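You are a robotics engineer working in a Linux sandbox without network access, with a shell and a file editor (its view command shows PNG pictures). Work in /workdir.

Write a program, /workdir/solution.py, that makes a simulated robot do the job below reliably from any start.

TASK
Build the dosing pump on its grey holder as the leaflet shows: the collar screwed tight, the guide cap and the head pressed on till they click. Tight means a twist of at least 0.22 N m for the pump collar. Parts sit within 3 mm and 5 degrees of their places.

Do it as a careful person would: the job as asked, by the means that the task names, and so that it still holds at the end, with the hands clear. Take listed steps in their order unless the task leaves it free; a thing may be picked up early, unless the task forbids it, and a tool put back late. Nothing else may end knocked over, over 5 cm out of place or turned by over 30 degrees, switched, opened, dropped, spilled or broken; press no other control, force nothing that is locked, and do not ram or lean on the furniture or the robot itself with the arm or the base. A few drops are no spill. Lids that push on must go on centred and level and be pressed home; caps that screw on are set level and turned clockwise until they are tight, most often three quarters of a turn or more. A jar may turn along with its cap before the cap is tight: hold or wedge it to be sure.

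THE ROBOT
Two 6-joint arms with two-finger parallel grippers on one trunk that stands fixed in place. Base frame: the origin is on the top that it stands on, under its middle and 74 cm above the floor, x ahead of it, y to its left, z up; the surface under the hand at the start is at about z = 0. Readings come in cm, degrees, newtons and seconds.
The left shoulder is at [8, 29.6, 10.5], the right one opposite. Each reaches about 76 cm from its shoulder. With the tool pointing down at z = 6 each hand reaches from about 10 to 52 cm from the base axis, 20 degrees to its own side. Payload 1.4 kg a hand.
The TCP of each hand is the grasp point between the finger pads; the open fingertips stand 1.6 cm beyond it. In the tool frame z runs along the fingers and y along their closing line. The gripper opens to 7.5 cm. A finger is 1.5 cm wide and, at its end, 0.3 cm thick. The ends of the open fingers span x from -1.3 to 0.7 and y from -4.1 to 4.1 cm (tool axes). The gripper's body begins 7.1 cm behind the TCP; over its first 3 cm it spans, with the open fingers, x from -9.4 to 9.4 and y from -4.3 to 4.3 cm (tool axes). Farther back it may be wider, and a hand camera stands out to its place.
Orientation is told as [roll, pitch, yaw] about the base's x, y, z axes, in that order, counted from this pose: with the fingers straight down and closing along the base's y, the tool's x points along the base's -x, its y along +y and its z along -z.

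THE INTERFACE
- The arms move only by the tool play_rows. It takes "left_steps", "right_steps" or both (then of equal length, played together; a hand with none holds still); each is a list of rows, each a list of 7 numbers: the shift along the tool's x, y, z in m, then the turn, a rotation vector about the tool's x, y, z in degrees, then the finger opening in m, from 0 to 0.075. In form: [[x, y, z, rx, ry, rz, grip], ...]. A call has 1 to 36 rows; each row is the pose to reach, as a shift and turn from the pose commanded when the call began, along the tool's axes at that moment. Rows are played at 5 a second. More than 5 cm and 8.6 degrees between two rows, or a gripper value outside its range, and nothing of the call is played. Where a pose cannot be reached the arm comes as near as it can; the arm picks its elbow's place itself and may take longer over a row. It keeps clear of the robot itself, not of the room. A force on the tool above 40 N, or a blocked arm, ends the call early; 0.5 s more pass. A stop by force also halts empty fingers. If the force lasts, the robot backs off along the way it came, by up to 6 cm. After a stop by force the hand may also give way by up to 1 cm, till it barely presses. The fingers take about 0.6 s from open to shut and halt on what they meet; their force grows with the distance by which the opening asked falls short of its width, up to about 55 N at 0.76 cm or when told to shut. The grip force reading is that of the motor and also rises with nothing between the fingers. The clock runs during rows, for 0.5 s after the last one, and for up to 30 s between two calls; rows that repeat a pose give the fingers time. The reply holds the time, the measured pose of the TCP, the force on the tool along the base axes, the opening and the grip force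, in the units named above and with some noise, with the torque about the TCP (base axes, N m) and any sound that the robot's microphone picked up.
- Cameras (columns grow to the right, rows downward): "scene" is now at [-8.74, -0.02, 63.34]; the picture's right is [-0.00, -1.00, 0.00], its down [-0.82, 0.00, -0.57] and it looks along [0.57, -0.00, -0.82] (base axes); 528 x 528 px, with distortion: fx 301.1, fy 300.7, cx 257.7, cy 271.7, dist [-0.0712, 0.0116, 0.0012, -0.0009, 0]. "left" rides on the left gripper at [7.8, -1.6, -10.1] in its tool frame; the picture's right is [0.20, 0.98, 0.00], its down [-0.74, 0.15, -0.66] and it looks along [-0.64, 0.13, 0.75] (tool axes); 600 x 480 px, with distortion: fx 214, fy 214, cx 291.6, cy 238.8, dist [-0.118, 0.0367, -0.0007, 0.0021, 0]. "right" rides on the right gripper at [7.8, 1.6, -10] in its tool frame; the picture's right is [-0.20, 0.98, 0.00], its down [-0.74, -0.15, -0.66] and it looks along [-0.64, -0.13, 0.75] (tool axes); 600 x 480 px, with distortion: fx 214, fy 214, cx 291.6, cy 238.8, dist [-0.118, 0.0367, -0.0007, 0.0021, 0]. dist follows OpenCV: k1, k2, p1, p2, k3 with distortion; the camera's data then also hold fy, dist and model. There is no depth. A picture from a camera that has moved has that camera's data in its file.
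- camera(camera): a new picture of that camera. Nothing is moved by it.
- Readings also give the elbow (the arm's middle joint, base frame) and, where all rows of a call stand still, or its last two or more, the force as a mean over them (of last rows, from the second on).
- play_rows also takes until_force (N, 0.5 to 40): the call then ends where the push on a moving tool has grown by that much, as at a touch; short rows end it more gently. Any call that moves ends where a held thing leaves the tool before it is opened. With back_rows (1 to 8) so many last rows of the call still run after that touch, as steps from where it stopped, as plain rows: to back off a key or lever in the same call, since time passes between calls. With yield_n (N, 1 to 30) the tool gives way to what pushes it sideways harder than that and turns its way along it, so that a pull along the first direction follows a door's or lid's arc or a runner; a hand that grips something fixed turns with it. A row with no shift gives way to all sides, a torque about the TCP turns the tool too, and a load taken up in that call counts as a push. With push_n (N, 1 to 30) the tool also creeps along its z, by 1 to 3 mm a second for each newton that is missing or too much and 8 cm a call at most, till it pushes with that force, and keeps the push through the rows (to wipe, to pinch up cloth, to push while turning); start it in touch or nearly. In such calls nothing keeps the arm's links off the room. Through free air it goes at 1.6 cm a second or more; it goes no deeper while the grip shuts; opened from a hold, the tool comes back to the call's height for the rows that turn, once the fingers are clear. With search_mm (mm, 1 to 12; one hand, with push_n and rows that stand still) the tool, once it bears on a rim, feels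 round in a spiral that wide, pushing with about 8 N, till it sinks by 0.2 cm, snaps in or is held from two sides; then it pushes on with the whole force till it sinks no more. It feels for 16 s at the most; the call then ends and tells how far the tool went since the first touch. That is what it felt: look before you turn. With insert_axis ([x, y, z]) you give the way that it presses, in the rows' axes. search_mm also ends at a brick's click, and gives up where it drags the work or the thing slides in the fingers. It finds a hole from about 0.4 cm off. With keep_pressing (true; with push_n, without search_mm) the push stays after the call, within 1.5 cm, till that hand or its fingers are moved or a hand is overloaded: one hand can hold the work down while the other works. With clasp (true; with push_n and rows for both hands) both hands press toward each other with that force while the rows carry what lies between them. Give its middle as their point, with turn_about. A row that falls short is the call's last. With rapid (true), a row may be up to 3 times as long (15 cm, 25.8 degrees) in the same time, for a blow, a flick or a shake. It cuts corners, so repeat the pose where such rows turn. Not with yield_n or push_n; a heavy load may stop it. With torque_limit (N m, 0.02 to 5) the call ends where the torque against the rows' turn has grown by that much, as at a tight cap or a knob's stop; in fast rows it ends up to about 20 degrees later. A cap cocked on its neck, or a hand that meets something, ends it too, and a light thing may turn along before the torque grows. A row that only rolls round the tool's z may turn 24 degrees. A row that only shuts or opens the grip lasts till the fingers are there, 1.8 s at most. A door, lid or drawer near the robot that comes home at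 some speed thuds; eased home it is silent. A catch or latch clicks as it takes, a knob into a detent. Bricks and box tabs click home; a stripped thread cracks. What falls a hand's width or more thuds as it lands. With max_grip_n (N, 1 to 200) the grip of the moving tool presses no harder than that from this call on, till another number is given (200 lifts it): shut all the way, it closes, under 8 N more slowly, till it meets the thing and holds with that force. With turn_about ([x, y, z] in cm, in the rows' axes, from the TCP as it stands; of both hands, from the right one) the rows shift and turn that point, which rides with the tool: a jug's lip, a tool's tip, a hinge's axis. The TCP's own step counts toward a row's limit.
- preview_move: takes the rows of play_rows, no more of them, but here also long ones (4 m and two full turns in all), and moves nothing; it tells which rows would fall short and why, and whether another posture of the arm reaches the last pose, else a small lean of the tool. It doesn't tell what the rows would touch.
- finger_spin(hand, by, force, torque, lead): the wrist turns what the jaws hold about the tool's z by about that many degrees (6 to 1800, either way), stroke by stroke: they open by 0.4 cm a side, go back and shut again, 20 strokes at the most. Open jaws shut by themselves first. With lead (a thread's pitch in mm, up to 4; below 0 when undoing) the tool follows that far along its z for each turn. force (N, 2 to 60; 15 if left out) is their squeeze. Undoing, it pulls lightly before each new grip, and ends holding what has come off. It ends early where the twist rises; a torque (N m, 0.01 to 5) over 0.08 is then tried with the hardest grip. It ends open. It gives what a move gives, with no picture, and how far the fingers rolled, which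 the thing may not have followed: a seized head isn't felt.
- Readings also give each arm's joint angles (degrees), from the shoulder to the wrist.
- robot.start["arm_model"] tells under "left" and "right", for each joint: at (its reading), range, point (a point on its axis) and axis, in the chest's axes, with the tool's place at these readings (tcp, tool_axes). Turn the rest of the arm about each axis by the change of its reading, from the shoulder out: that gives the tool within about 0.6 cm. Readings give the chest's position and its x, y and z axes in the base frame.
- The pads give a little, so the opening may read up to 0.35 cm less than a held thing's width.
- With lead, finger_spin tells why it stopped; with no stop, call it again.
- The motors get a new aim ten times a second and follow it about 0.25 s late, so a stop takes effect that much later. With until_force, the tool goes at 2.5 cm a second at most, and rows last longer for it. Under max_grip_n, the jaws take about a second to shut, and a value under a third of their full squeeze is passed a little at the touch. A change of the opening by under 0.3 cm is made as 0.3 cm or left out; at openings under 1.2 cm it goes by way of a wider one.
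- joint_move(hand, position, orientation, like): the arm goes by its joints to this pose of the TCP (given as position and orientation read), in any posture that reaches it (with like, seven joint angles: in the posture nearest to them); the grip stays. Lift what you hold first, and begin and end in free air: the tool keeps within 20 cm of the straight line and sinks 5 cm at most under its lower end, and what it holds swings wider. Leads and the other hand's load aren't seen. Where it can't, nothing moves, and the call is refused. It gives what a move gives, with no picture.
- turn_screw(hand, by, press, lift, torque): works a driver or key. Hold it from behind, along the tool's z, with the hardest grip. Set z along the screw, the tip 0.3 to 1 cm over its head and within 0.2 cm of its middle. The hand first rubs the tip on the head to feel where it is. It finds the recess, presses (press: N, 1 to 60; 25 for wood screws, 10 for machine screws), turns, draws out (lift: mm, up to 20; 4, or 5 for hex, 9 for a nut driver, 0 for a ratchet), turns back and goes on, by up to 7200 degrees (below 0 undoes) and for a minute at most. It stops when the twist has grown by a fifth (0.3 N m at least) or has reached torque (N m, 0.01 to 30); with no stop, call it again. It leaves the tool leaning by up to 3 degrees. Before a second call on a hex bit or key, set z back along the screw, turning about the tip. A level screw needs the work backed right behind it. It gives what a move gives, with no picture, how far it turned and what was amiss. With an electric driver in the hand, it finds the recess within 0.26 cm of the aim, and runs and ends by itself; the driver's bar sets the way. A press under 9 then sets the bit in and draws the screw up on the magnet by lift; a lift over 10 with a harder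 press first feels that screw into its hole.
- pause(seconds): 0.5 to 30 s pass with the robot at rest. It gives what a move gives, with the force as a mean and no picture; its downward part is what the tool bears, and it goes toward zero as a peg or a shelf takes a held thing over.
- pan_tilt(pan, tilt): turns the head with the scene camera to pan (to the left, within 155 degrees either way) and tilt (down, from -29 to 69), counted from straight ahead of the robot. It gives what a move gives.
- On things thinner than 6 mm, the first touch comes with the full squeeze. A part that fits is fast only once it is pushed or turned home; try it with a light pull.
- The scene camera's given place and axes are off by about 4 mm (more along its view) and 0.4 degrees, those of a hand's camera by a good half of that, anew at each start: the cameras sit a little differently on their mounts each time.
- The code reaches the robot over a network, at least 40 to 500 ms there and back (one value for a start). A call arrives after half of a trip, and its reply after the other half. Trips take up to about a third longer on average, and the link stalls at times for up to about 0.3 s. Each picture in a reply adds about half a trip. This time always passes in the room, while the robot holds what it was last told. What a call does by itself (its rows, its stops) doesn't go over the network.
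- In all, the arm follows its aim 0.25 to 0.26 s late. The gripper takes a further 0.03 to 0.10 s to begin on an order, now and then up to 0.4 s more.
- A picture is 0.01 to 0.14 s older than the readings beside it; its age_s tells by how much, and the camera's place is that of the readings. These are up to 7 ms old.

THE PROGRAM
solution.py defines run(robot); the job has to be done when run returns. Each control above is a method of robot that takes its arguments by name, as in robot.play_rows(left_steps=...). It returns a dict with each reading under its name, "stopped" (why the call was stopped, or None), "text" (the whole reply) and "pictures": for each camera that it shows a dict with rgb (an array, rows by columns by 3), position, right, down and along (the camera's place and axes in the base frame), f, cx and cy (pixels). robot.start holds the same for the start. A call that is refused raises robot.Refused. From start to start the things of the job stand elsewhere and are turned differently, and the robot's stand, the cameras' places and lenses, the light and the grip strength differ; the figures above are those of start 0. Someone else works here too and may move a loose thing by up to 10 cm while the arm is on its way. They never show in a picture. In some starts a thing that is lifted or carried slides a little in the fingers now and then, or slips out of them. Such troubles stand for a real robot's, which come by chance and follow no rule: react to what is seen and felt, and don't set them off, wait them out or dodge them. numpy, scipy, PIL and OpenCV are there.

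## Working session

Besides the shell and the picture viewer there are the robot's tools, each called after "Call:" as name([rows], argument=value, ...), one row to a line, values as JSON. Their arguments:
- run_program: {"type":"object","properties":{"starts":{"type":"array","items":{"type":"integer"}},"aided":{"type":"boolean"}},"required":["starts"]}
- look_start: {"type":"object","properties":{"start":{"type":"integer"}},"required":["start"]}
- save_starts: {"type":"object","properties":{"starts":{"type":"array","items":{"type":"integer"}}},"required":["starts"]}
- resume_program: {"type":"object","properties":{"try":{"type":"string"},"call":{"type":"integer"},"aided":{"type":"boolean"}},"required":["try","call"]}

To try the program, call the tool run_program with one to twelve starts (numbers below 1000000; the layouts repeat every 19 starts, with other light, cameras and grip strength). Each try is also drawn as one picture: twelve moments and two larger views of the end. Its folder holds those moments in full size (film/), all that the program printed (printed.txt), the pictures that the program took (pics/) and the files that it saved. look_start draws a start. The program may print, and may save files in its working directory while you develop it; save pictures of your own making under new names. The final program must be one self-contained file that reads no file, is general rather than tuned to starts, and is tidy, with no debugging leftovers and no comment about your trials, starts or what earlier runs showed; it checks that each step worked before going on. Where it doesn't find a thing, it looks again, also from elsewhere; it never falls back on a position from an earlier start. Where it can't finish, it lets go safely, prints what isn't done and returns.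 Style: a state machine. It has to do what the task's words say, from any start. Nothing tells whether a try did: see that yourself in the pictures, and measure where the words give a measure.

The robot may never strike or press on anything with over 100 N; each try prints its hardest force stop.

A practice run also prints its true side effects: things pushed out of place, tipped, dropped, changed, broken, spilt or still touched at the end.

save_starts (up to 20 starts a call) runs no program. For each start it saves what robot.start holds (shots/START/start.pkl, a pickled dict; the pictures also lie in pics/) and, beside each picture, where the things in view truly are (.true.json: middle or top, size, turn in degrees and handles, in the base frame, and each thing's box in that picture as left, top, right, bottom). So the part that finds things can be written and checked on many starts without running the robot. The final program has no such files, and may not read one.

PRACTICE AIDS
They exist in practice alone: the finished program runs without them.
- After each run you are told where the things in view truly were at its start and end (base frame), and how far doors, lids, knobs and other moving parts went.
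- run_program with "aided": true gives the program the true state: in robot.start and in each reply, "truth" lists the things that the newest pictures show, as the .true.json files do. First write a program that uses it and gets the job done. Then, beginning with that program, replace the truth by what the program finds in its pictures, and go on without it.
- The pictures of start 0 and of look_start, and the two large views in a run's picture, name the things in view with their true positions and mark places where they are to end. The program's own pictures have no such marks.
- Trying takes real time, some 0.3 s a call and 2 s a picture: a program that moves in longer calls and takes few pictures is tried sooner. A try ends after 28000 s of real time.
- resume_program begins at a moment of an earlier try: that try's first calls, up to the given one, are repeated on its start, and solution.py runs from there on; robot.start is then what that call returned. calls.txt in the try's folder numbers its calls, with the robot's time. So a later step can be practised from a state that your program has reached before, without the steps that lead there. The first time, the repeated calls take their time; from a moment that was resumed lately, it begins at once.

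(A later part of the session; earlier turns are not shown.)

```bash
cd /workdir; ls; wc -l src/*.py dev/*.py; cat src/a_geom.py src/b_parts.py
```

```text
dev
pics
runs
shots
solution.py
src
start0
view
  213 src/a_geom.py
   43 src/b_parts.py
  295 src/c_sight.py
   88 src/d_find.py
   37 dev/arm.py
   72 dev/base.py
   21 dev/lay.py
   64 dev/lib.py
   12 dev/sheet.py
   25 dev/t1.py
   42 dev/t2.py
   22 dev/t3.py
   24 dev/t4.py
    6 dev/t5.py
   15 dev/t6.py
   11 dev/t7.py
  990 total
"""Build the dosing pump on its holder with two soft arms, guided by the cameras.

Lengths are in cm and angles in degrees unless a name says otherwise.
"""
import itertools

import cv2
import numpy as np
from scipy import ndimage
from scipy.spatial import ConvexHull
from scipy.spatial.transform import Rotation

# ---------------------------------------------------------------- geometry

UP = np.array([0.0, 0.0, 1.0])
TOOL_DOWN = np.diag([-1.0, 1.0, -1.0])


def turn(vector):
    """Rotation matrix of a rotation vector in radians."""
    return cv2.Rodrigues(np.asarray(vector, float))[0]


def turn_vector(matrix):
    return Rotation.from_matrix(matrix).as_rotvec()


def about_z(degrees):
    return turn(UP * np.radians(degrees))


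def unit(v):
    return v / np.maximum(np.linalg.norm(v, axis=-1, keepdims=True), 1e-12)


def wrap(degrees):
    return (degrees + 180.0) % 360.0 - 180.0


def bearing(v):
    return np.degrees(np.arctan2(v[1], v[0]))


def squared_up(matrix):
    u, _, vt = np.linalg.svd(matrix)
    return u @ vt


def tool_axes(roll, pitch, yaw):
    return Rotation.from_euler("xyz", [roll, pitch, yaw], degrees=True).as_matrix() @ TOOL_DOWN


def leaning(heading, lean):
    """Tool axes with a level closing line and the fingers raised by lean towards heading."""
    return tool_axes(0.0, -lean, heading)


class Pose:
    def __init__(self, p=(0, 0, 0), R=None):
        self.p = np.array(p, float)
        self.R = np.eye(3) if R is None else np.array(R, float)

    def __mul__(self, other):
        return Pose(self.R @ other.p + self.p, self.R @ other.R)

    def inverse(self):
        return Pose(-self.R.T @ self.p, self.R.T)

    def to_world(self, points):
        return np.asarray(points, float) @ self.R.T + self.p

    def to_local(self, points):
        return (np.asarray(points, float) - self.p) @ self.R

    def shifted(self, shift):
        return Pose(self.p + shift, self.R)

    def stepped(self, step):
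        """Shifted by step[:3] and turned about its own origin by step[3:] (world axes, radians)."""
        return Pose(self.p + step[:3], turn(step[3:]) @ self.R)

    def step_to(self, other):
        return np.r_[other.p - self.p, turn_vector(other.R @ self.R.T)]

    @property
    def tilt(self):
        return np.degrees(np.arccos(np.clip(self.R[2, 2], -1, 1)))

    @property
    def yaw(self):
        return bearing(self.R[:, 0])


# ---------------------------------------------------------------- solids

class Lathe:
    """A solid of revolution, given by its outline as (radius, height) pairs."""

    def __init__(self, paint, outline, frame=None):
        self.paint, self.frame = paint, frame or Pose()
        self.a = np.array(outline, float)
        self.b = np.roll(self.a, -1, axis=0)
        rise = self.b[:, 1] - self.a[:, 1]
        self.flat = np.abs(rise) < 1e-9
        self.slope = (self.b[:, 0] - self.a[:, 0]) / np.where(self.flat, 1.0, rise)
        self.base = self.a[:, 0] - self.slope * self.a[:, 1]
        self.real = self.a[:, 0] + self.b[:, 0] > 0

    def cast(self, eye, rays):
        """Distance along each ray to the solid, and the face that it meets."""
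        dz = rays[:, 2:3]
        flat_sq = (rays[:, :2] ** 2).sum(1, keepdims=True)
        flat_dot = (rays[:, :2] @ eye[:2])[:, None]
        eye_sq = eye[:2] @ eye[:2]
        lo, hi = np.minimum(self.a, self.b), np.maximum(self.a, self.b)
        with np.errstate(all="ignore"):
            t = (self.a[:, 1] - eye[2]) / dz
            r = np.sqrt(eye_sq + 2 * t * flat_dot + t * t * flat_sq)
            best = np.where(self.flat & (r >= lo[:, 0]) & (r <= hi[:, 0]) & (t > 0), t, np.inf)
            r_eye = self.base + self.slope * eye[2]
            qa = flat_sq - (self.slope * dz) ** 2
            qb = flat_dot - r_eye * self.slope * dz
            root = np.sqrt(qb * qb - qa * (eye_sq - r_eye ** 2))
            for t in ((-qb - root) / qa, (-qb + root) / qa):
                z = eye[2] + t * dz
                met = self.real & ~self.flat & (z >= lo[:, 1]) & (z <= hi[:, 1]) & (t > 0)
                best = np.where(met, np.minimum(t, best), best)
        return best.min(1), best.argmin(1)

    def edges(self, eye, spacing):
        """Points and tangents of its circles and of its contour as seen from eye."""
        points, tangents = [], []
        for r, z in self.a[self.a[:, 0] > 0]:
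            angle = np.linspace(0, 2 * np.pi, max(12, int(2 * np.pi * r / spacing)), endpoint=False)
            c, s = np.cos(angle), np.sin(angle)
            points.append(np.c_[r * c, r * s, 0 * c + z])
            tangents.append(np.c_[-s, c, 0 * c])
        for i in np.flatnonzero(self.real & ~self.flat):
            cosine = (self.base[i] + self.slope[i] * eye[2]) / max(np.hypot(*eye[:2]), 1e-6)
            count = int(np.linalg.norm(self.b[i] - self.a[i]) / spacing + 0.5)
            if abs(cosine) >= 1 or count == 0:
                continue
            r, z = (self.a[i] + np.outer((np.arange(count) + 0.5) / count, self.b[i] - self.a[i])).T
            for angle in np.arctan2(eye[1], eye[0]) + np.arccos(cosine) * np.array([-1, 1]):
                c, s = np.cos(angle), np.sin(angle)
                points.append(np.c_[r * c, r * s, z])
                tangents.append(np.tile(unit(np.array([self.slope[i] * c, self.slope[i] * s, 1])), (count, 1)))
        return np.vstack(points), np.vstack(tangents)


class Hull:
    """The convex solid around some corners."""

    def __init__(self, paint, corners):
        self.paint, self.frame = paint, Pose()
        self.corners = np.array(corners, float)
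        hull = ConvexHull(self.corners)
        self.planes = np.unique(np.round(hull.equations, 9), axis=0)
        self.sides = [(np.intersect1d(hull.simplices[i], hull.simplices[j]), hull.equations[[i, j]])
                      for i, around in enumerate(hull.neighbors) for j in around if i < j]

    def cast(self, eye, rays):
        facing = rays @ self.planes[:, :3].T
        with np.errstate(all="ignore"):
            t = -(self.planes[:, :3] @ eye + self.planes[:, 3]) / facing
        enter, leave = np.where(facing < 0, t, -np.inf), np.where(facing > 0, t, np.inf).min(1)
        first = enter.max(1)
        return np.where((first < leave) & (first > 0), first, np.inf), enter.argmax(1)

    def edges(self, eye, spacing):
        points, tangents = [np.zeros((0, 3))], [np.zeros((0, 3))]
        for ends, planes in self.sides:
            if np.prod(planes @ np.r_[eye, 1.0]) < 0:
                a, b = self.corners[ends]
                count = int(np.linalg.norm(b - a) / spacing + 0.7)
                points.append(a + np.outer((np.arange(count) + 0.5) / max(count, 1), b - a))
                tangents.append(np.tile(unit(b - a), (count, 1)))
        return np.vstack(points), np.vstack(tangents)


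class Ball:
    def __init__(self, paint, radius):
        self.paint, self.radius, self.frame = paint, radius, Pose(UP * radius)

    def cast(self, eye, rays):
        along = -rays @ eye
        gap = self.radius ** 2 - (eye @ eye - along ** 2)
        t = along - np.sqrt(np.maximum(gap, 0))
        return np.where((gap > 0) & (t > 0), t, np.inf), np.zeros(len(rays), int)

    def edges(self, eye, spacing):
        e = unit(eye)
        u = unit(np.cross(e, [0.3, 0.5, 0.8]))
        v = np.cross(e, u)
        share = self.radius / np.linalg.norm(eye)
        angle = np.linspace(0, 2 * np.pi, 28, endpoint=False)[:, None]
        ring = u * np.cos(angle) + v * np.sin(angle)
        return self.radius * (e * share + ring * np.sqrt(1 - share ** 2)), np.cross(e, ring)


def rod(paint, start, end, radius):
    start, end = np.array(start, float), np.array(end, float)
    length = np.linalg.norm(end - start)
    axes = Rotation.align_vectors([end - start], [UP])[0].as_matrix()
    return Lathe(paint, [(0, 0), (radius, 0), (radius, length), (0, length)], Pose(start, axes))


def ring(paint, inner, outer, low, high):
    return Lathe(paint, [(inner, low), (outer, low), (outer, high), (inner, high)])


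def block(paint, low, high):
    return Hull(paint, list(itertools.product(*zip(low, high))))


# ---------------------------------------------------------------- the parts

RIM = 7.9

SHAPES = {
    "holder": [
        block("wood", (-4.5, -5.0, 0.0), (4.5, 5.0, 1.06)),
        Lathe("grey", [(1.9, 1.1), (2.48, 1.1), (2.48, RIM - 0.08), (2.4, RIM), (2.0, RIM), (1.9, RIM - 0.12)]),
    ] + [rod("steel", (x, y, 1.1), (x, y, 1.16), 0.36) for x in (-3.5, 3.5) for y in (-4.0, 4.0)],
    "tray": [block("wood", (-6.2, -3.5, 0.0), (6.2, 3.5, 0.62))],
    "gasket": [Lathe("black", [(1.86, 0), (2.45, 0), (2.45, 0.38), (1.94, 0.38), (1.86, 0.3)])],
    "barrel": [Lathe("white", [(0, 0), (1.65, 0), (1.8, 0.2), (1.8, 6.52), (2.45, 6.52), (2.45, 6.85), (1.76, 6.85),
                               (1.76, 8.36), (1.63, 8.36), (1.58, 8.2), (1.58, 1.0), (0, 1.0)])],
    "ball": [Ball("steel", 0.78)],
    "cage": [Lathe("red", [(0.46, 0), (1.4, 0), (1.48, 1.8), (0.46, 1.8)])],
    "spring": [Lathe("steel", [(0, 0), (1.25, 0), (1.25, 2.95), (0, 2.95)])],
    "piston": [
        Lathe("black", [(0, 0.22), (1.5, 0.22), (1.5, 1.0), (0, 1.0)]),
        Lathe("white", [(0, 1.0), (1.45, 1.0), (1.45, 1.28), (0.65, 1.28), (0.65, 7.45), (0.55, 7.58), (0, 7.58)]),
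    ],
    "collar": [Lathe("blue", [(2.6, 0), (2.84, 0), (2.84, 1.95), (2.72, 2.1), (1.87, 2.1), (1.87, 2.0), (2.6, 2.0)])],
    "cap": [Lathe("red", [(1.8, 0), (2.1, 0), (2.1, 1.06), (2.0, 1.17), (1.09, 1.17), (1.09, 1.98), (0.74, 1.98),
                          (0.74, 1.0), (1.8, 1.0)])],
    "head": [
        Lathe("blue", [(0, 0), (1.34, 0), (1.34, 1.78), (1.98, 1.78), (1.98, 2.57), (1.72, 2.9), (0, 2.9)]),
        rod("blue", (1.8, 0, 2.2), (6.1, 0, 2.2), 0.42),
        rod("blue", (6.05, 0, 2.25), (6.6, 0, 1.25), 0.38),
    ],
}

# Cuts across a finger, in the tool frame: z, x of its far edge, x of its near edge, thickness.
FINGER = [(1.6, -0.2, 0.5, 0.16), (1.2, -0.55, 0.72, 0.26), (-1.2, -2.3, 0.75, 0.68), (-4.6, -5.0, 0.8, 2.1),
          (-6.3, -5.0, 0.8, 2.3)]


def finger_solids(opening):
    solids = []
    for side, cuts in itertools.product((-1, 1), (FINGER[:3], FINGER[2:])):
        solids.append(Hull("hand", [(x, side * (opening / 2 + y), z) for z, far, near, thickness in cuts
                                    for x in (far, near) for y in (0, thickness)]))
    return solids
```

```bash
cd /workdir; cat src/c_sight.py src/d_find.py
```

```text
# ---------------------------------------------------------------- pictures

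PAINTS = ("wood", "grey", "black", "white", "steel", "red", "blue", "hand")
NOTHING = -1


def ramp(x, low, high):
    return np.clip((x - low) / (high - low), 0.0, 1.0)


def sample(image, uv):
    uv = np.asarray(uv, np.float32)
    flat = uv.reshape(-1, 2)
    width = 1024
    padded = np.resize(flat, (-(-len(flat) // width) * width, 2)).reshape(-1, width, 2)
    got = cv2.remap(image, padded, None, cv2.INTER_LINEAR, borderMode=cv2.BORDER_REPLICATE)
    return got.reshape((-1,) + image.shape[2:])[:len(flat)].reshape(uv.shape[:-1] + image.shape[2:])


def paint_match(paint, colour):
    """How well colours (1, 1, 1 is the table's) fit a paint, from 0 to 1."""
    r, g, b = colour[..., 0], colour[..., 1], colour[..., 2]
    light = (r + g + b) / 3
    warm, rosy = (r - b) / (light + 0.05), (r - g) / (light + 0.05)
    if paint == "red":
        return ramp(rosy, 0.6, 1.1) * ramp((g - b) / (light + 0.05), 0.3, 0.15)
    if paint == "blue":
        return ramp(-warm, 0.35, 0.7)
    if paint == "wood":
        return ramp(warm, 0.25, 0.55) * ramp((g - b) / (light + 0.05), 0.06, 0.16)
    plain = ramp(np.abs(warm), 0.5, 0.25)
    if paint == "black":
        return ramp(light, 0.6, 0.35) * ramp(np.abs(r - b), 0.25, 0.12)
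    if paint in ("grey", "hand"):
        return plain * ramp(light, 1.35, 1.1)
    if paint == "white":
        return plain * ramp(light, 0.5, 0.8)
    return np.ones_like(light)


class View:
    """One picture with its lens, its colours scaled by the table's, and its camera's pose."""

    def __init__(self, picture, table_points):
        self.f = np.array([picture["f"], picture.get("fy", picture["f"])])
        self.centre = np.array([picture["cx"], picture["cy"]])
        self.dist = np.array(picture.get("dist", np.zeros(5)), float)
        axes = np.column_stack([picture["right"], picture["down"], picture["along"]])
        self.stated = self.pose = Pose(picture["position"], squared_up(axes))
        rgb = cv2.GaussianBlur(np.asarray(picture["rgb"], np.float32), (0, 0), 0.6)
        self.size = np.array(rgb.shape[1::-1])
        self.hidden = np.zeros(rgb.shape[:2], np.float32)
        self.colour = rgb / self._table_colour(rgb, table_points)

    def _table_colour(self, rgb, table_points):
        uv = self.project(table_points)
        seen = sample(rgb, uv[self.shows(uv)]) if self.shows(uv).sum() > 30 else rgb[::8, ::8].reshape(-1, 3)
        light = seen.mean(1)
        plain = seen[(np.ptp(seen, axis=1) < 0.25 * light) & (light > 0.6 * np.percentile(light, 75))]
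        return np.median(plain if len(plain) else seen, axis=0).astype(np.float32)

    def project(self, points):
        c = self.pose.to_local(points)
        x, y = np.moveaxis(c[..., :2] / np.maximum(c[..., 2:], 1e-3), -1, 0)
        r2 = np.minimum(x * x + y * y, 9.0)
        k1, k2, p1, p2, k3 = self.dist
        gain = 1 + r2 * (k1 + r2 * (k2 + r2 * k3))
        u = x * gain + 2 * p1 * x * y + p2 * (r2 + 2 * x * x)
        v = y * gain + p1 * (r2 + 2 * y * y) + 2 * p2 * x * y
        return np.where(c[..., 2:] > 0.5, np.stack([u, v], -1) * self.f + self.centre, -1e4)

    def rays(self, uv):
        lens = np.array([[self.f[0], 0, self.centre[0]], [0, self.f[1], self.centre[1]], [0, 0, 1]])
        xy = cv2.undistortPointsIter(np.asarray(uv, float).reshape(-1, 1, 2), lens, self.dist, None, None,
                                     (cv2.TERM_CRITERIA_COUNT, 20, 0)).reshape(-1, 2)
        return unit(np.c_[xy, np.ones(len(xy))]) @ self.pose.R.T

    def shows(self, uv, margin=3):
        inside = ((uv >= margin) & (uv < self.size - 1 - margin)).all(-1)
        return inside & (sample(self.hidden, uv) < 0.5)


class Body:
    traced = True

    def __init__(self, name, pose, solids=None):
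        self.name, self.pose, self.solids = name, pose, solids or SHAPES[name]


class Fingers:
    """The fingers that ride with a hand camera; they only hide things."""

    name, traced = "fingers", False

    def __init__(self, view, mount, opening):
        self.view, self.offset, self.solids = view, mount.inverse(), finger_solids(opening)

    @property
    def pose(self):
        return self.view.pose * self.offset


def cast(bodies, eye, rays):
    """For each ray the distance, body index, paint index and face of what it meets first."""
    far = np.full(len(rays), np.inf)
    who, paint, face = (np.full(len(rays), NOTHING) for _ in range(3))
    for i, body in enumerate(bodies):
        for j, solid in enumerate(body.solids):
            frame = body.pose * solid.frame
            t, side = solid.cast(frame.to_local(eye), rays @ frame.R)
            nearer = t < far
            far[nearer], who[nearer], paint[nearer] = t[nearer], i, PAINTS.index(solid.paint)
            face[nearer] = 100 * j + side[nearer]
    return far, who, paint, face


class Outline:
    """The visible contour points of bodies in a view, with the paints on their two sides."""

    def __init__(self, view, bodies, spacing=3.0):
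        eye = view.pose.p
        points, tangents, owner, solid_of = [], [], [], []
        for i, body in enumerate(bodies):
            for j, solid in enumerate(body.solids if body.traced else ()):
                frame = body.pose * solid.frame
                step = spacing * np.linalg.norm(frame.p - eye) / view.f[0]
                p, t = solid.edges(frame.to_local(eye), step)
                points.append(frame.to_world(p))
                tangents.append(t @ frame.R.T)
                owner.append(np.full(len(p), i))
                solid_of.append(np.full(len(p), j))
        self.points, self.owner, self.solid = np.vstack(points), np.concatenate(owner), np.concatenate(solid_of)
        tangents = np.vstack(tangents)
        self.uv = view.project(self.points)
        along = unit(view.project(self.points + 0.01 * tangents) - self.uv)
        self.normal = np.c_[along[:, 1], -along[:, 0]]
        self.across = unit(np.cross(tangents, self.points - eye))
        flip = ((view.project(self.points + 0.01 * self.across) - self.uv) * self.normal).sum(1) < 0
        self.across[flip] *= -1
        self.keep(view.shows(self.uv))
        self._sort_sides(view, bodies)

    def keep(self, mask):
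        for name, value in vars(self).items():
            setattr(self, name, value[mask])

    def _sort_sides(self, view, bodies):
        """Drop hidden points and mere creases; turn the normals to point away from the owner."""
        eye = view.pose.p
        reach = np.linalg.norm(self.points - eye, axis=1)

        def beside(pixels):
            return cast(bodies, eye, unit(self.points - eye + self.across * (pixels * reach / view.f[0])[:, None]))

        a, b = beside(-0.01), beside(0.01)
        gap_a, gap_b = np.minimum(a[0] - reach, 99), np.minimum(b[0] - reach, 99)
        own_a = (a[1] == self.owner) & (np.abs(gap_a) < 0.35)
        own_b = (b[1] == self.owner) & (np.abs(gap_b) < 0.35)
        swap = own_b & ~(own_a & (a[3] // 100 == self.solid))
        self.normal[swap] *= -1
        self.across[swap] *= -1
        self.inner, self.outer = np.where(swap, b[2], a[2]), np.where(swap, a[2], b[2])
        solid_inside = np.where(swap, b[3], a[3]) // 100
        gap_outside = np.where(swap, gap_a, gap_b)
        contour = (gap_outside > 0.6) | ((self.inner != self.outer) & (gap_outside > -0.35))
        clear = (beside(-1.5)[2] == self.inner) & (beside(1.5)[2] == self.outer)
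        self.keep((own_a | own_b) & (solid_inside == self.solid) & contour & clear)

    def plausibility(self, inside, outside):
        """How well colours on the two sides of candidate edges (points by candidates) fit the paints."""
        score = np.ones(inside.shape[:2], np.float32)
        brighter = inside.mean(-1) - outside.mean(-1)
        for inner, outer in set(zip(self.inner, self.outer)):
            rows = (self.inner == inner) & (self.outer == outer)
            paint, behind = PAINTS[inner], PAINTS[outer] if outer != NOTHING else None
            s = paint_match(paint, inside[rows])
            if behind is not None:
                s = s * paint_match(behind, outside[rows])
            if paint == behind:
                s = s * 0.6 * ramp(brighter[rows], 0.0, 0.05)
            elif paint in ("wood", "red", "blue"):
                s = s * (1 - paint_match(paint, outside[rows]))
            elif paint in ("black", "hand"):
                s = s * ramp(-brighter[rows], 0.0, 0.1)
            elif paint == "grey" and behind is None:
                s = s * 0.6 * ramp(-brighter[rows], 0.0, 0.1)
            elif paint == "white":
                s = s * (0.25 + 0.75 * ramp(brighter[rows], 0.0, 0.05))
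            score[rows] = s
        return score

    def measure(self, view, span):
        """Offset along each normal to the likeliest edge within span pixels, and its weight."""
        offsets = np.arange(-span - 2.5, span + 2.6, 0.5)
        line = self.uv[:, None] + offsets[:, None] * self.normal[:, None]
        side = self.normal[:, None, ::-1] * [1, -1]
        colour = sum(sample(view.colour, line + k * side) for k in (-1, 0, 1)) / 3
        slope = np.linalg.norm(colour[:, 5:-3] - colour[:, 3:-5], axis=-1)
        left, mid, right = slope[:, :-2], slope[:, 1:-1], slope[:, 2:]
        places = offsets[5:-5]
        score = self.plausibility(colour[:, 1:-9], colour[:, 9:-1]) * mid / (mid + 0.08)
        score *= (mid >= left) & (mid > right) & (mid > 0.025)
        score *= sample(view.hidden, line[:, 5:-5]) < 0.5
        best = (score * np.exp(-0.5 * (places / (span + 0.5)) ** 2)).argmax(1)
        rows = np.arange(len(best))
        l, m, r = left[rows, best], mid[rows, best], right[rows, best]
        return places[best] + 0.25 * (l - r) / np.minimum(l - 2 * m + r, -1e-6), score[rows, best]

    def best_shift(self, view, span):
        """The shift in the picture, up to span pixels, at which the whole outline fits best."""
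        best = np.zeros(2)
        for reach, step in ((span, 2.0), (2.0, 1.0)):
            ticks = np.arange(-reach, reach + 0.1, step)
            shifts = best + np.array(list(itertools.product(ticks, ticks)))
            uv = self.uv[:, None] + shifts
            inside = sample(view.colour, uv - 2 * self.normal[:, None])
            outside = sample(view.colour, uv + 2 * self.normal[:, None])
            contrast = np.linalg.norm(inside - outside, axis=-1)
            score = (self.plausibility(inside, outside) * contrast / (contrast + 0.2)).mean(0)
            best = shifts[(score * (1 - 0.1 * (shifts ** 2).sum(1) / span ** 2)).argmax()]
        return best


class Prior:
    """A belief about a pose, alone or relative to another item's, with its spread in given axes."""

    def __init__(self, item, pose, shift, twist, axes=None, parent=None):
        self.item, self.pose, self.parent = item, pose, parent
        self.axes = np.eye(3) if axes is None else axes
        self.weights = 1 / np.r_[np.broadcast_to(shift, 3), np.radians(np.broadcast_to(twist, 3))]

    def rows(self, slot):
        base = self.parent.pose if self.parent else Pose()
        weigh = self.weights[:, None] * np.kron(np.eye(2), (base.R @ self.axes).T)
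        jacobian = np.zeros((6, 6 * len(slot)))
        jacobian[:, slot[self.item]] = weigh
        if self.parent in slot:
            carry = np.eye(6)
            carry[:3, 3:] = np.cross(np.eye(3), self.item.pose.p - base.p).T
            jacobian[:, slot[self.parent]] = -weigh @ carry
        return jacobian, weigh @ self.item.pose.step_to(base * self.pose)


def fit(views, bodies, priors, spans=(6, 4, 2.5, 2), shifts=None):
    """Move the views and bodies that have priors until the outlines lie on the pictures' edges.

    shifts gives first guesses, as pixels for (view, body). Returns for each (view, body) the
    share of its outline that was found and how many points that outline has.
    """
    items = list(dict.fromkeys(prior.item for prior in priors))
    slot = {item: slice(6 * i, 6 * i + 6) for i, item in enumerate(items)}
    support = {}
    for span in ((0,) if shifts else ()) + tuple(spans):
        marks = []
        for view in views:
            o = Outline(view, bodies)
            if not len(o.uv):
                continue
            if span:
                offset, weight = o.measure(view, span)
            else:
                guess = np.array([shifts.get((view, bodies[i]), (np.nan, np.nan)) for i in o.owner])
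                offset, weight = np.nan_to_num((guess * o.normal).sum(1)), np.isfinite(guess[:, 0]) * 0.2
            local = np.zeros_like(o.points)
            for i, body in enumerate(bodies):
                local[o.owner == i] = body.pose.to_local(o.points[o.owner == i])
            marks.append((view, o, local, o.uv + offset[:, None] * o.normal, weight))
        for _ in range(4):
            blocks = [prior.rows(slot) for prior in priors]
            for view, o, local, goal, weight in marks:
                for i, body in enumerate(bodies):
                    mine = o.owner == i
                    if not mine.any():
                        support[view, body] = (0.0, 0)
                        continue
                    points = body.pose.to_world(local[mine])
                    uv = view.project(points)
                    miss = ((goal[mine] - uv) * o.normal[mine]).sum(1)
                    moved = view.project(points[:, None] + 1e-3 * np.eye(3)) - uv[:, None]
                    pull = (moved * o.normal[mine, None]).sum(-1) * 1e3
                    jacobian = np.zeros((len(points), 6 * len(items)))
                    for item, sign in ((body, 1), (view, -1)):
                        if item in slot:
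                            jacobian[:, slot[item]] = sign * np.c_[pull, np.cross(points - item.pose.p, pull)]
                    scale = 0.3 * span if span else 50.0
                    root = np.sqrt(weight[mine] / (1 + (miss / scale) ** 2)) / 0.8
                    blocks.append((jacobian * root[:, None], miss * root))
                    support[view, body] = (np.mean((np.abs(miss) < 1.0) & (weight[mine] > 0.12)), int(mine.sum()))
            jacobian, miss = np.vstack([b[0] for b in blocks]), np.concatenate([b[1] for b in blocks])
            step = np.linalg.solve(jacobian.T @ jacobian, jacobian.T @ miss)
            for item in items:
                item.pose = item.pose.stepped(step[slot[item]])
    return support


# ---------------------------------------------------------------- finding things

def evidence_maps(view):
    """For each paint a map of how much a pixel stands out from the table in that paint."""
    if not hasattr(view, "evidence"):
        colour = view.colour
        light = colour.mean(-1)
        small = np.clip(light[::4, ::4] * 100, 0, 255).astype(np.uint8)
        ground = cv2.medianBlur(small, 31 if view.pose.p[2] < 45 else 13).astype(np.float32) / 100
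        ratio = light / np.maximum(cv2.resize(ground, tuple(view.size)), 0.2)
        maps = {paint: paint_match(paint, colour) for paint in ("red", "blue", "wood")}
        plain = ramp(np.ptp(colour, axis=-1) / (light + 0.05), 0.4, 0.2)
        ripple = cv2.GaussianBlur(np.abs(ratio - cv2.GaussianBlur(ratio, (0, 0), 1.6)), (0, 0), 1.0)
        maps["white"] = ramp(ratio, 1.02, 1.14) * plain
        maps["black"] = ramp(ratio, 0.7, 0.45) * ramp(np.ptp(colour, axis=-1), 0.2, 0.1)
        maps["grey"] = ramp(ratio, 1.05, 0.9) * plain
        maps["steel"] = ramp(ripple, 0.012, 0.045) * (1 - cv2.dilate(np.maximum(maps["red"], maps["blue"]), None))
        maps["table"] = ramp(np.abs(ratio - 0.93), 0.35, 0.2) * plain
        view.evidence = {paint: image.astype(np.float32) for paint, image in maps.items()}
    return view.evidence


def extent(solids):
    """Radius and height of the upright cylinder around some solids."""
    points = np.vstack([s.frame.to_world(s.edges(np.array([70.0, 50.0, 9.0]), 0.5)[0]) for s in solids])
    return np.hypot(points[:, 0], points[:, 1]).max(), points[:, 2].max()


def pattern(solids, elevation, blur):
    """Spots on and around a shape's silhouette, as cm across and up from its foot, and their paints."""
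    radius, height = extent(solids)
    step = max(0.12, np.sqrt(radius * (height + radius)) / 14)
    rim = blur + max(2 * step, 0.4)
    s, c = np.sin(np.radians(elevation)), np.cos(np.radians(elevation))
    u, v = np.meshgrid(np.arange(-radius - rim, radius + rim, step),
                       np.arange(-radius * s - rim, height * c + radius * s + rim, step))
    eye = 500.0 * np.array([-c, 0, s])
    spots = np.stack([v * s, u, v * c], -1).reshape(-1, 3)
    paint = cast([Body("", Pose(), solids)], eye, unit(spots - eye))[2].reshape(u.shape)
    away = ndimage.distance_transform_edt(paint == NOTHING) * step
    used = (away == 0) | ((away > blur) & (away <= rim))
    return np.c_[u[used], v[used]], paint[used]


def match_upright(view, solids, feet):
    """How well the picture shows the shape standing at each of the given foot points, 0 to 1."""
    maps = evidence_maps(view)
    sight = unit(feet + UP * extent(solids)[1] / 2 - view.pose.p)
    side = unit(np.cross(UP, sight))
    axes = np.stack([side, np.cross(sight, side)], 1)
    band = np.round(np.degrees(np.arcsin(-sight[:, 2])) / 10) * 10
    score = np.zeros(len(feet))
    for elevation in np.unique(band):
        rows = np.flatnonzero(band == elevation)
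        pixel = np.median(np.linalg.norm(feet[rows] - view.pose.p, axis=1)) / view.f[0]
        spots, paints = pattern(solids, elevation, 2.0 * pixel)
        uv = view.project(feet[rows, None] + spots @ axes[rows])
        seen = view.shows(uv).astype(np.float32)

        def mean(paint, columns):
            weight = seen[:, columns]
            return (sample(maps[paint], uv[:, columns]) * weight).sum(1) / (weight.sum(1) + 0.1 * columns.sum())

        around = paints == NOTHING
        own = [i for i in np.unique(paints) if i != NOTHING]
        fits = [np.maximum(mean(PAINTS[i], paints == i) - mean(PAINTS[i], around), 0) for i in own]
        score[rows] = np.prod(fits, axis=0) ** (1 / len(own)) * (0.4 + 0.6 * mean("table", around))
    return score


def search_upright(view, solids, low, high, z=0.0, count=4):
    """The best places, as (score, foot point), for the shape within a rectangle of the table."""
    maps = evidence_maps(view)
    radius, height = extent(solids)
    step = float(np.clip(radius / 4, 0.25, 0.5))
    x, y = np.meshgrid(np.arange(low[0], high[0], step), np.arange(low[1], high[1], step))
    feet = np.stack([x, y, 0 * x + z], -1)
    top = solids[0].frame.to_world(solids[0].edges(np.array([70.0, 50.0, 9.0]), radius)[0])
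    uv = view.project(feet[:, :, None] + top * [0.8, 0.8, 1.0])
    hint = (sample(maps[solids[0].paint], uv) * view.shows(uv)).mean(-1)
    likely = hint > 0.2
    score = np.zeros(x.shape)
    if likely.any():
        score[likely] = match_upright(view, solids, feet[likely])
    peaks = (score == ndimage.maximum_filter(score, int(2.5 / step))) & (score > 0.05)
    return sorted(zip(score[peaks], feet[peaks]), key=lambda found: -found[0])[:count]
```

```bash
cd /workdir; cat dev/base.py dev/lib.py dev/sheet.py dev/t7.py
```

```text
import numpy as np, pickle, time, cv2
from scipy.spatial.transform import Rotation as Rot
DOWN=np.diag([-1.,1,-1])
def rodr(v): return cv2.Rodrigues(np.asarray(v,float))[0]
def rvec(R): return cv2.Rodrigues(np.ascontiguousarray(R))[0].ravel()
def rpy(o): return Rot.from_euler('xyz',o,degrees=True).as_matrix()@DOWN
def to_rpy(R): return Rot.from_matrix(R@DOWN).as_euler('xyz',degrees=True)
def aim(head,lean,spin=0): return rpy([0,-lean,head])@rodr([0,0,np.radians(spin)])
class Model:
    def __init__(s,start,h):
        m=start['arm_model'][h]; s.idx=[0,1,3,4,5,6]
        c=np.array(start['chest position'])
        s.at=np.array(m['at'])[s.idx]; s.rng=np.array(m['range'])[s.idx]
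        s.pt=np.array(m['point'])[s.idx]+c; s.ax=np.array(m['axis'])[s.idx]
        s.ax/=np.linalg.norm(s.ax,axis=1)[:,None]
        s.tcp=np.array(m['tcp'])+c; u,_,v=np.linalg.svd(np.array(m['tool_axes']).T); s.R=u@v
    def fk(s,q,jac=False):
        M=np.eye(3);t=np.zeros(3);A=[];P=[]
        for i in range(6):
            A.append(M@s.ax[i]);P.append(M@s.pt[i]+t)
            Q=rodr(s.ax[i]*np.radians(q[i]-s.at[i]))
            t=t+M@(s.pt[i]-Q@s.pt[i]);M=M@Q
        p=M@s.tcp+t;R=M@s.R
        if not jac: return p,R
        A=np.array(A);P=np.array(P)
        return p,R,np.vstack([np.cross(A,p-P).T,A.T])
    def ik(s,p,R,q=None):
        if q is None:
            q=s.at.copy(); d=p-s.pt[0]; d0=s.tcp-s.pt[0]
            q[0]+=s.ax[0][2]*np.degrees(np.arctan2(d[1],d[0])-np.arctan2(d0[1],d0[0]))
        q=np.array(q,float)
        W=np.array([1,1,1,20,20,20.])
        for _ in range(40):
            a,B,J=s.fk(q,True); e=np.r_[p-a,rvec(R@B.T)]*W
            if np.linalg.norm(e)<1e-4: break
            J=J*W[:,None]; d=np.linalg.solve(J.T@J+0.5*np.eye(6),J.T@e)
            q+=np.degrees(d*min(1,0.4/np.abs(d).max()))
        margin=min((q-s.rng[:,0]).min(),(s.rng[:,1]-q).min())
        return q,(margin if np.linalg.norm(e)<0.02 else -99)
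class Rig:
    def __init__(s,robot):
        s.robot=robot; s.last=robot.start; s.log=[('start',{},robot.start)]
        s.model={h:Model(robot.start,h) for h in('left','right')}
        s.cmd={h:s.read(h) for h in s.model}; s.grip={h:7.5 for h in s.model}
    def read(s,h): return np.array(s.last[h+'_position']),rpy(s.last[h+'_orientation'])
    def q(s,h): return np.array(s.last[h+'_joint angles'])[[0,1,3,4,5,6]]
    def call(s,name,**k):
        r=getattr(s.robot,name)(**k)
        if 'left_position' in r: s.last=r
        s.log.append((name,dict(k,cmd=dict(s.cmd)),r)); return r
    def head(s,h,p):
        d=np.array(p[:2])-s.model[h].pt[0][:2]; return np.degrees(np.arctan2(d[1],d[0]))
    def jump(s,h,p,R):
        s.cmd[h]=(np.array(p,float),R)
        return s.call('joint_move',hand=h,position=[float(x) for x in p],orientation=[float(x) for x in to_rpy(R)])
    def rows(s,h,poses,grip=None,**k):
        if grip is not None: s.grip[h]=grip
        p0,R0=s.cmd[h]
        rows=[[float(x) for x in np.r_[R0.T@(p-p0)/100,np.degrees(rvec(R0.T@R)),s.grip[h]/100]] for p,R in poses]
        s.cmd[h]=poses[-1]
        r=s.call('play_rows',**{h+'_steps':rows},**k)
        if r['stopped'] or 'out of reach' in r['text']:
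            print('STOP',r['stopped'],[l for l in r['text'].split('\n') if 'reach' in l]); s.cmd[h]=s.read(h)
        return r
    def go(s,h,p,R=None,step=2.5,hold=0,grip=None,**k):
        p0,R0=s.cmd[h]; p=np.array(p,float); R=R0 if R is None else R
        v=rvec(R@R0.T); n=int(max(np.linalg.norm(p-p0)/step,np.degrees(np.linalg.norm(v))/7))+1
        q,m=s.model[h].ik(p,R)
        if m<0: print('UNREACHABLE',p,q); raise RuntimeError
        return s.rows(h,[(p0+(p-p0)*i/n,rodr(v*i/n)@R0) for i in list(range(1,n+1))+[n]*hold],grip,**k)
    def cam(s,c): return s.call('camera',camera=c)['pictures'][c]
    def save(s): pickle.dump(s.log,open('log.pkl','wb'))
import glob,sys,pickle,json
sys.path.insert(0,'/workdir/dev')
for _f in sorted(glob.glob('/workdir/src/*.py')): exec(compile(open(_f).read(),_f,'exec'))
from sheet import sheet,pics
np.set_printoptions(precision=2,suppress=True,linewidth=200)
TP=np.array([(x,y,0.) for x in np.arange(10,50,1.5) for y in np.arange(-32,30,1.5)])
TN={'gasket':'gasket','pump barrel':'barrel','valve ball':'ball','ball cage':'cage','pump spring':'spring','piston':'piston','pump collar':'collar','guide cap':'cap','pump head':'head'}
def true_bodies(things):
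    B={}
    for t in things:
        if t['name'] in TN:
            n=TN[t['name']]; p=np.array(t['centre'],float); p[2]=t['foot_top_z'][0] if n!='ball' else p[2]-.8
            R=about_z(t['yaw']) if n=='head' else np.eye(3)
            if n=='head': p-=R[:,0]*2.5
            B[n]=Body(n,Pose(p,R))
    return B
def overlay(view,bodies,zoom=3,box=None,span=2,pad=15):
    o=Outline(view,bodies); im=np.clip(view.colour*150,0,255).astype(np.uint8)
    if not len(o.uv): return im
    off,w=o.measure(view,span)
    if box is None: box=np.r_[np.maximum(o.uv.min(0)-pad,0),np.minimum(o.uv.max(0)+pad,view.size)].astype(int)
    if zoom>20: zoom=zoom/max(box[2]-box[0],box[3]-box[1])
    im=cv2.resize(im[box[1]:box[3],box[0]:box[2]],None,fx=zoom,fy=zoom,interpolation=cv2.INTER_CUBIC)
    for uv,n,d,k in zip(o.uv,o.normal,off,w):
        a=(uv-box[:2]+.5)*zoom-.5; b=(uv+n*d-box[:2]+.5)*zoom-.5
        cv2.circle(im,tuple((a*8).astype(int)),10,(0,255,0) if k>.12 and abs(d)<1 else (255,0,255),-1,cv2.LINE_AA,3)
        if k>.12: cv2.line(im,tuple((a*8).astype(int)),tuple((b*8).astype(int)),(255,255,0),1,cv2.LINE_AA,3)
    return im[::-1,::-1] if view.f[0]<260 else im
def dims(views,bodies,span=2.5,acc=None,show=True):
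    acc={} if acc is None else acc
    for v in views:
        o=Outline(v,bodies,1.5)
        if not len(o.uv): continue
        off,w=o.measure(v,span)
        for k in np.flatnonzero(w>.2):
            b=bodies[o.owner[k]]; s=b.solids[o.solid[k]]; F=b.pose*s.frame; L=F.to_local(o.points[k])
            if isinstance(s,Lathe):
                r=np.hypot(*L[:2]); on=np.abs(s.a-[r,L[2]]).max(1)<1e-6
                key=(b.name,int(o.solid[k]),'circ' if on.any() else 'side',round(r,2),round(L[2],2) if on.any() else -1)
                D=np.array([[L[0]/r,L[1]/r,0],[0,0,1]])@F.R.T
            elif isinstance(s,Hull): continue
            elif 0:
                e=[0 if abs(L[a]-s.ends[0,a])<1e-6 else 1 if abs(L[a]-s.ends[1,a])<1e-6 else -1 for a in range(3)]
                a=0 if e[0]>=0 else 1
                if e[2]<0: continue
                key=(b.name,int(o.solid[k]),'xy'[a],round(abs(L[a]),2),round(L[2],2)); D=np.array([np.eye(3)[a]*np.sign(L[a]),[0,0,1]])@F.R.T
            else:
                key=(b.name,0,'ball',s.radius,-1); D=np.array([unit(L),[0,0,0]])@F.R.T
            J=(v.project(o.points[k]+1e-3*D)-o.uv[k])@o.normal[k]*1e3
            acc.setdefault(key,[]).append((J[0],J[1],off[k],w[k]))
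    if show:
        for key in sorted(acc):
            A=np.array(acc[key])
            if len(A)<12: continue
            x=np.zeros(2)
            for _ in range(5):
                ww=A[:,3]/(1+((A[:,2]-A[:,:2]@x)/.5)**2); H=(A[:,:2].T*ww)@A[:,:2]+np.eye(2)*30
                x=np.linalg.solve(H,(A[:,:2].T*ww)@A[:,2])
            print(*key,len(A),'dr,dz',x,'sd',np.sqrt(np.diag(np.linalg.inv(H))))
    return acc
def tool_of(log,i,c):
    for j in range(i,-1,-1):
        r=log[j][2]
        if c+'_position' in r: return Pose(r[c+'_position'],tool_axes(*r[c+'_orientation'])),r
import sys,pickle,cv2,numpy as np
def pics(run):
    log=pickle.load(open(f'/workdir/runs/{run}/log.pkl','rb'))
    return log,[(i,c,p) for i,(n,k,r) in enumerate(log) if n=='camera' for c,p in r['pictures'].items()]
def sheet(ims,cols,out,labels=None):
    ims=[np.ascontiguousarray(i) for i in ims]
    if labels:
        for im,l in zip(ims,labels): cv2.putText(im,str(l),(3,16),0,0.55,(255,255,0),2)
    h=max(i.shape[0] for i in ims);w=max(i.shape[1] for i in ims)
    ims=[cv2.copyMakeBorder(i,0,h-i.shape[0],0,w-i.shape[1],0) for i in ims]
    while len(ims)%cols: ims.append(ims[0]*0)
    cv2.imwrite(out,np.vstack([np.hstack(ims[r:r+cols]) for r in range(0,len(ims),cols)])[...,::-1])
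from lib import *
import time
for s in range(19):
    d=pickle.load(open(f'/workdir/shots/{s}/start.pkl','rb')); v=View(d['pictures']['scene'],TP)
    B=true_bodies(json.load(open(f'/workdir/shots/{s}/pics/000_scene.true.json'))['things']); t=time.time(); out=[]
    f=search_upright(v,SHAPES['holder'][:2],(15,-20),(50,20)); out.append(f'H{f[0][1][:2]} {f[0][0]:.2f}/{f[1][0] if len(f)>1 else 0:.2f}')
    for n,b in B.items():
        f=search_upright(v,SHAPES[n][:1] if n=='head' else SHAPES[n],(5,-38),(56,34),b.pose.p[2])
        good=[x[0] for x in f if np.linalg.norm(x[1]-b.pose.p)<1.6]; bad=[x[0] for x in f if np.linalg.norm(x[1]-b.pose.p)>=1.6]
        g,w=max(good+[0]),max(bad+[0]); out.append(f"{n[:4]} {g*100:2.0f}/{w*100:2.0f}{'!' if w>=g else ' '}")
    print(s,' '.join(out),f'{time.time()-t:.1f}s')
```

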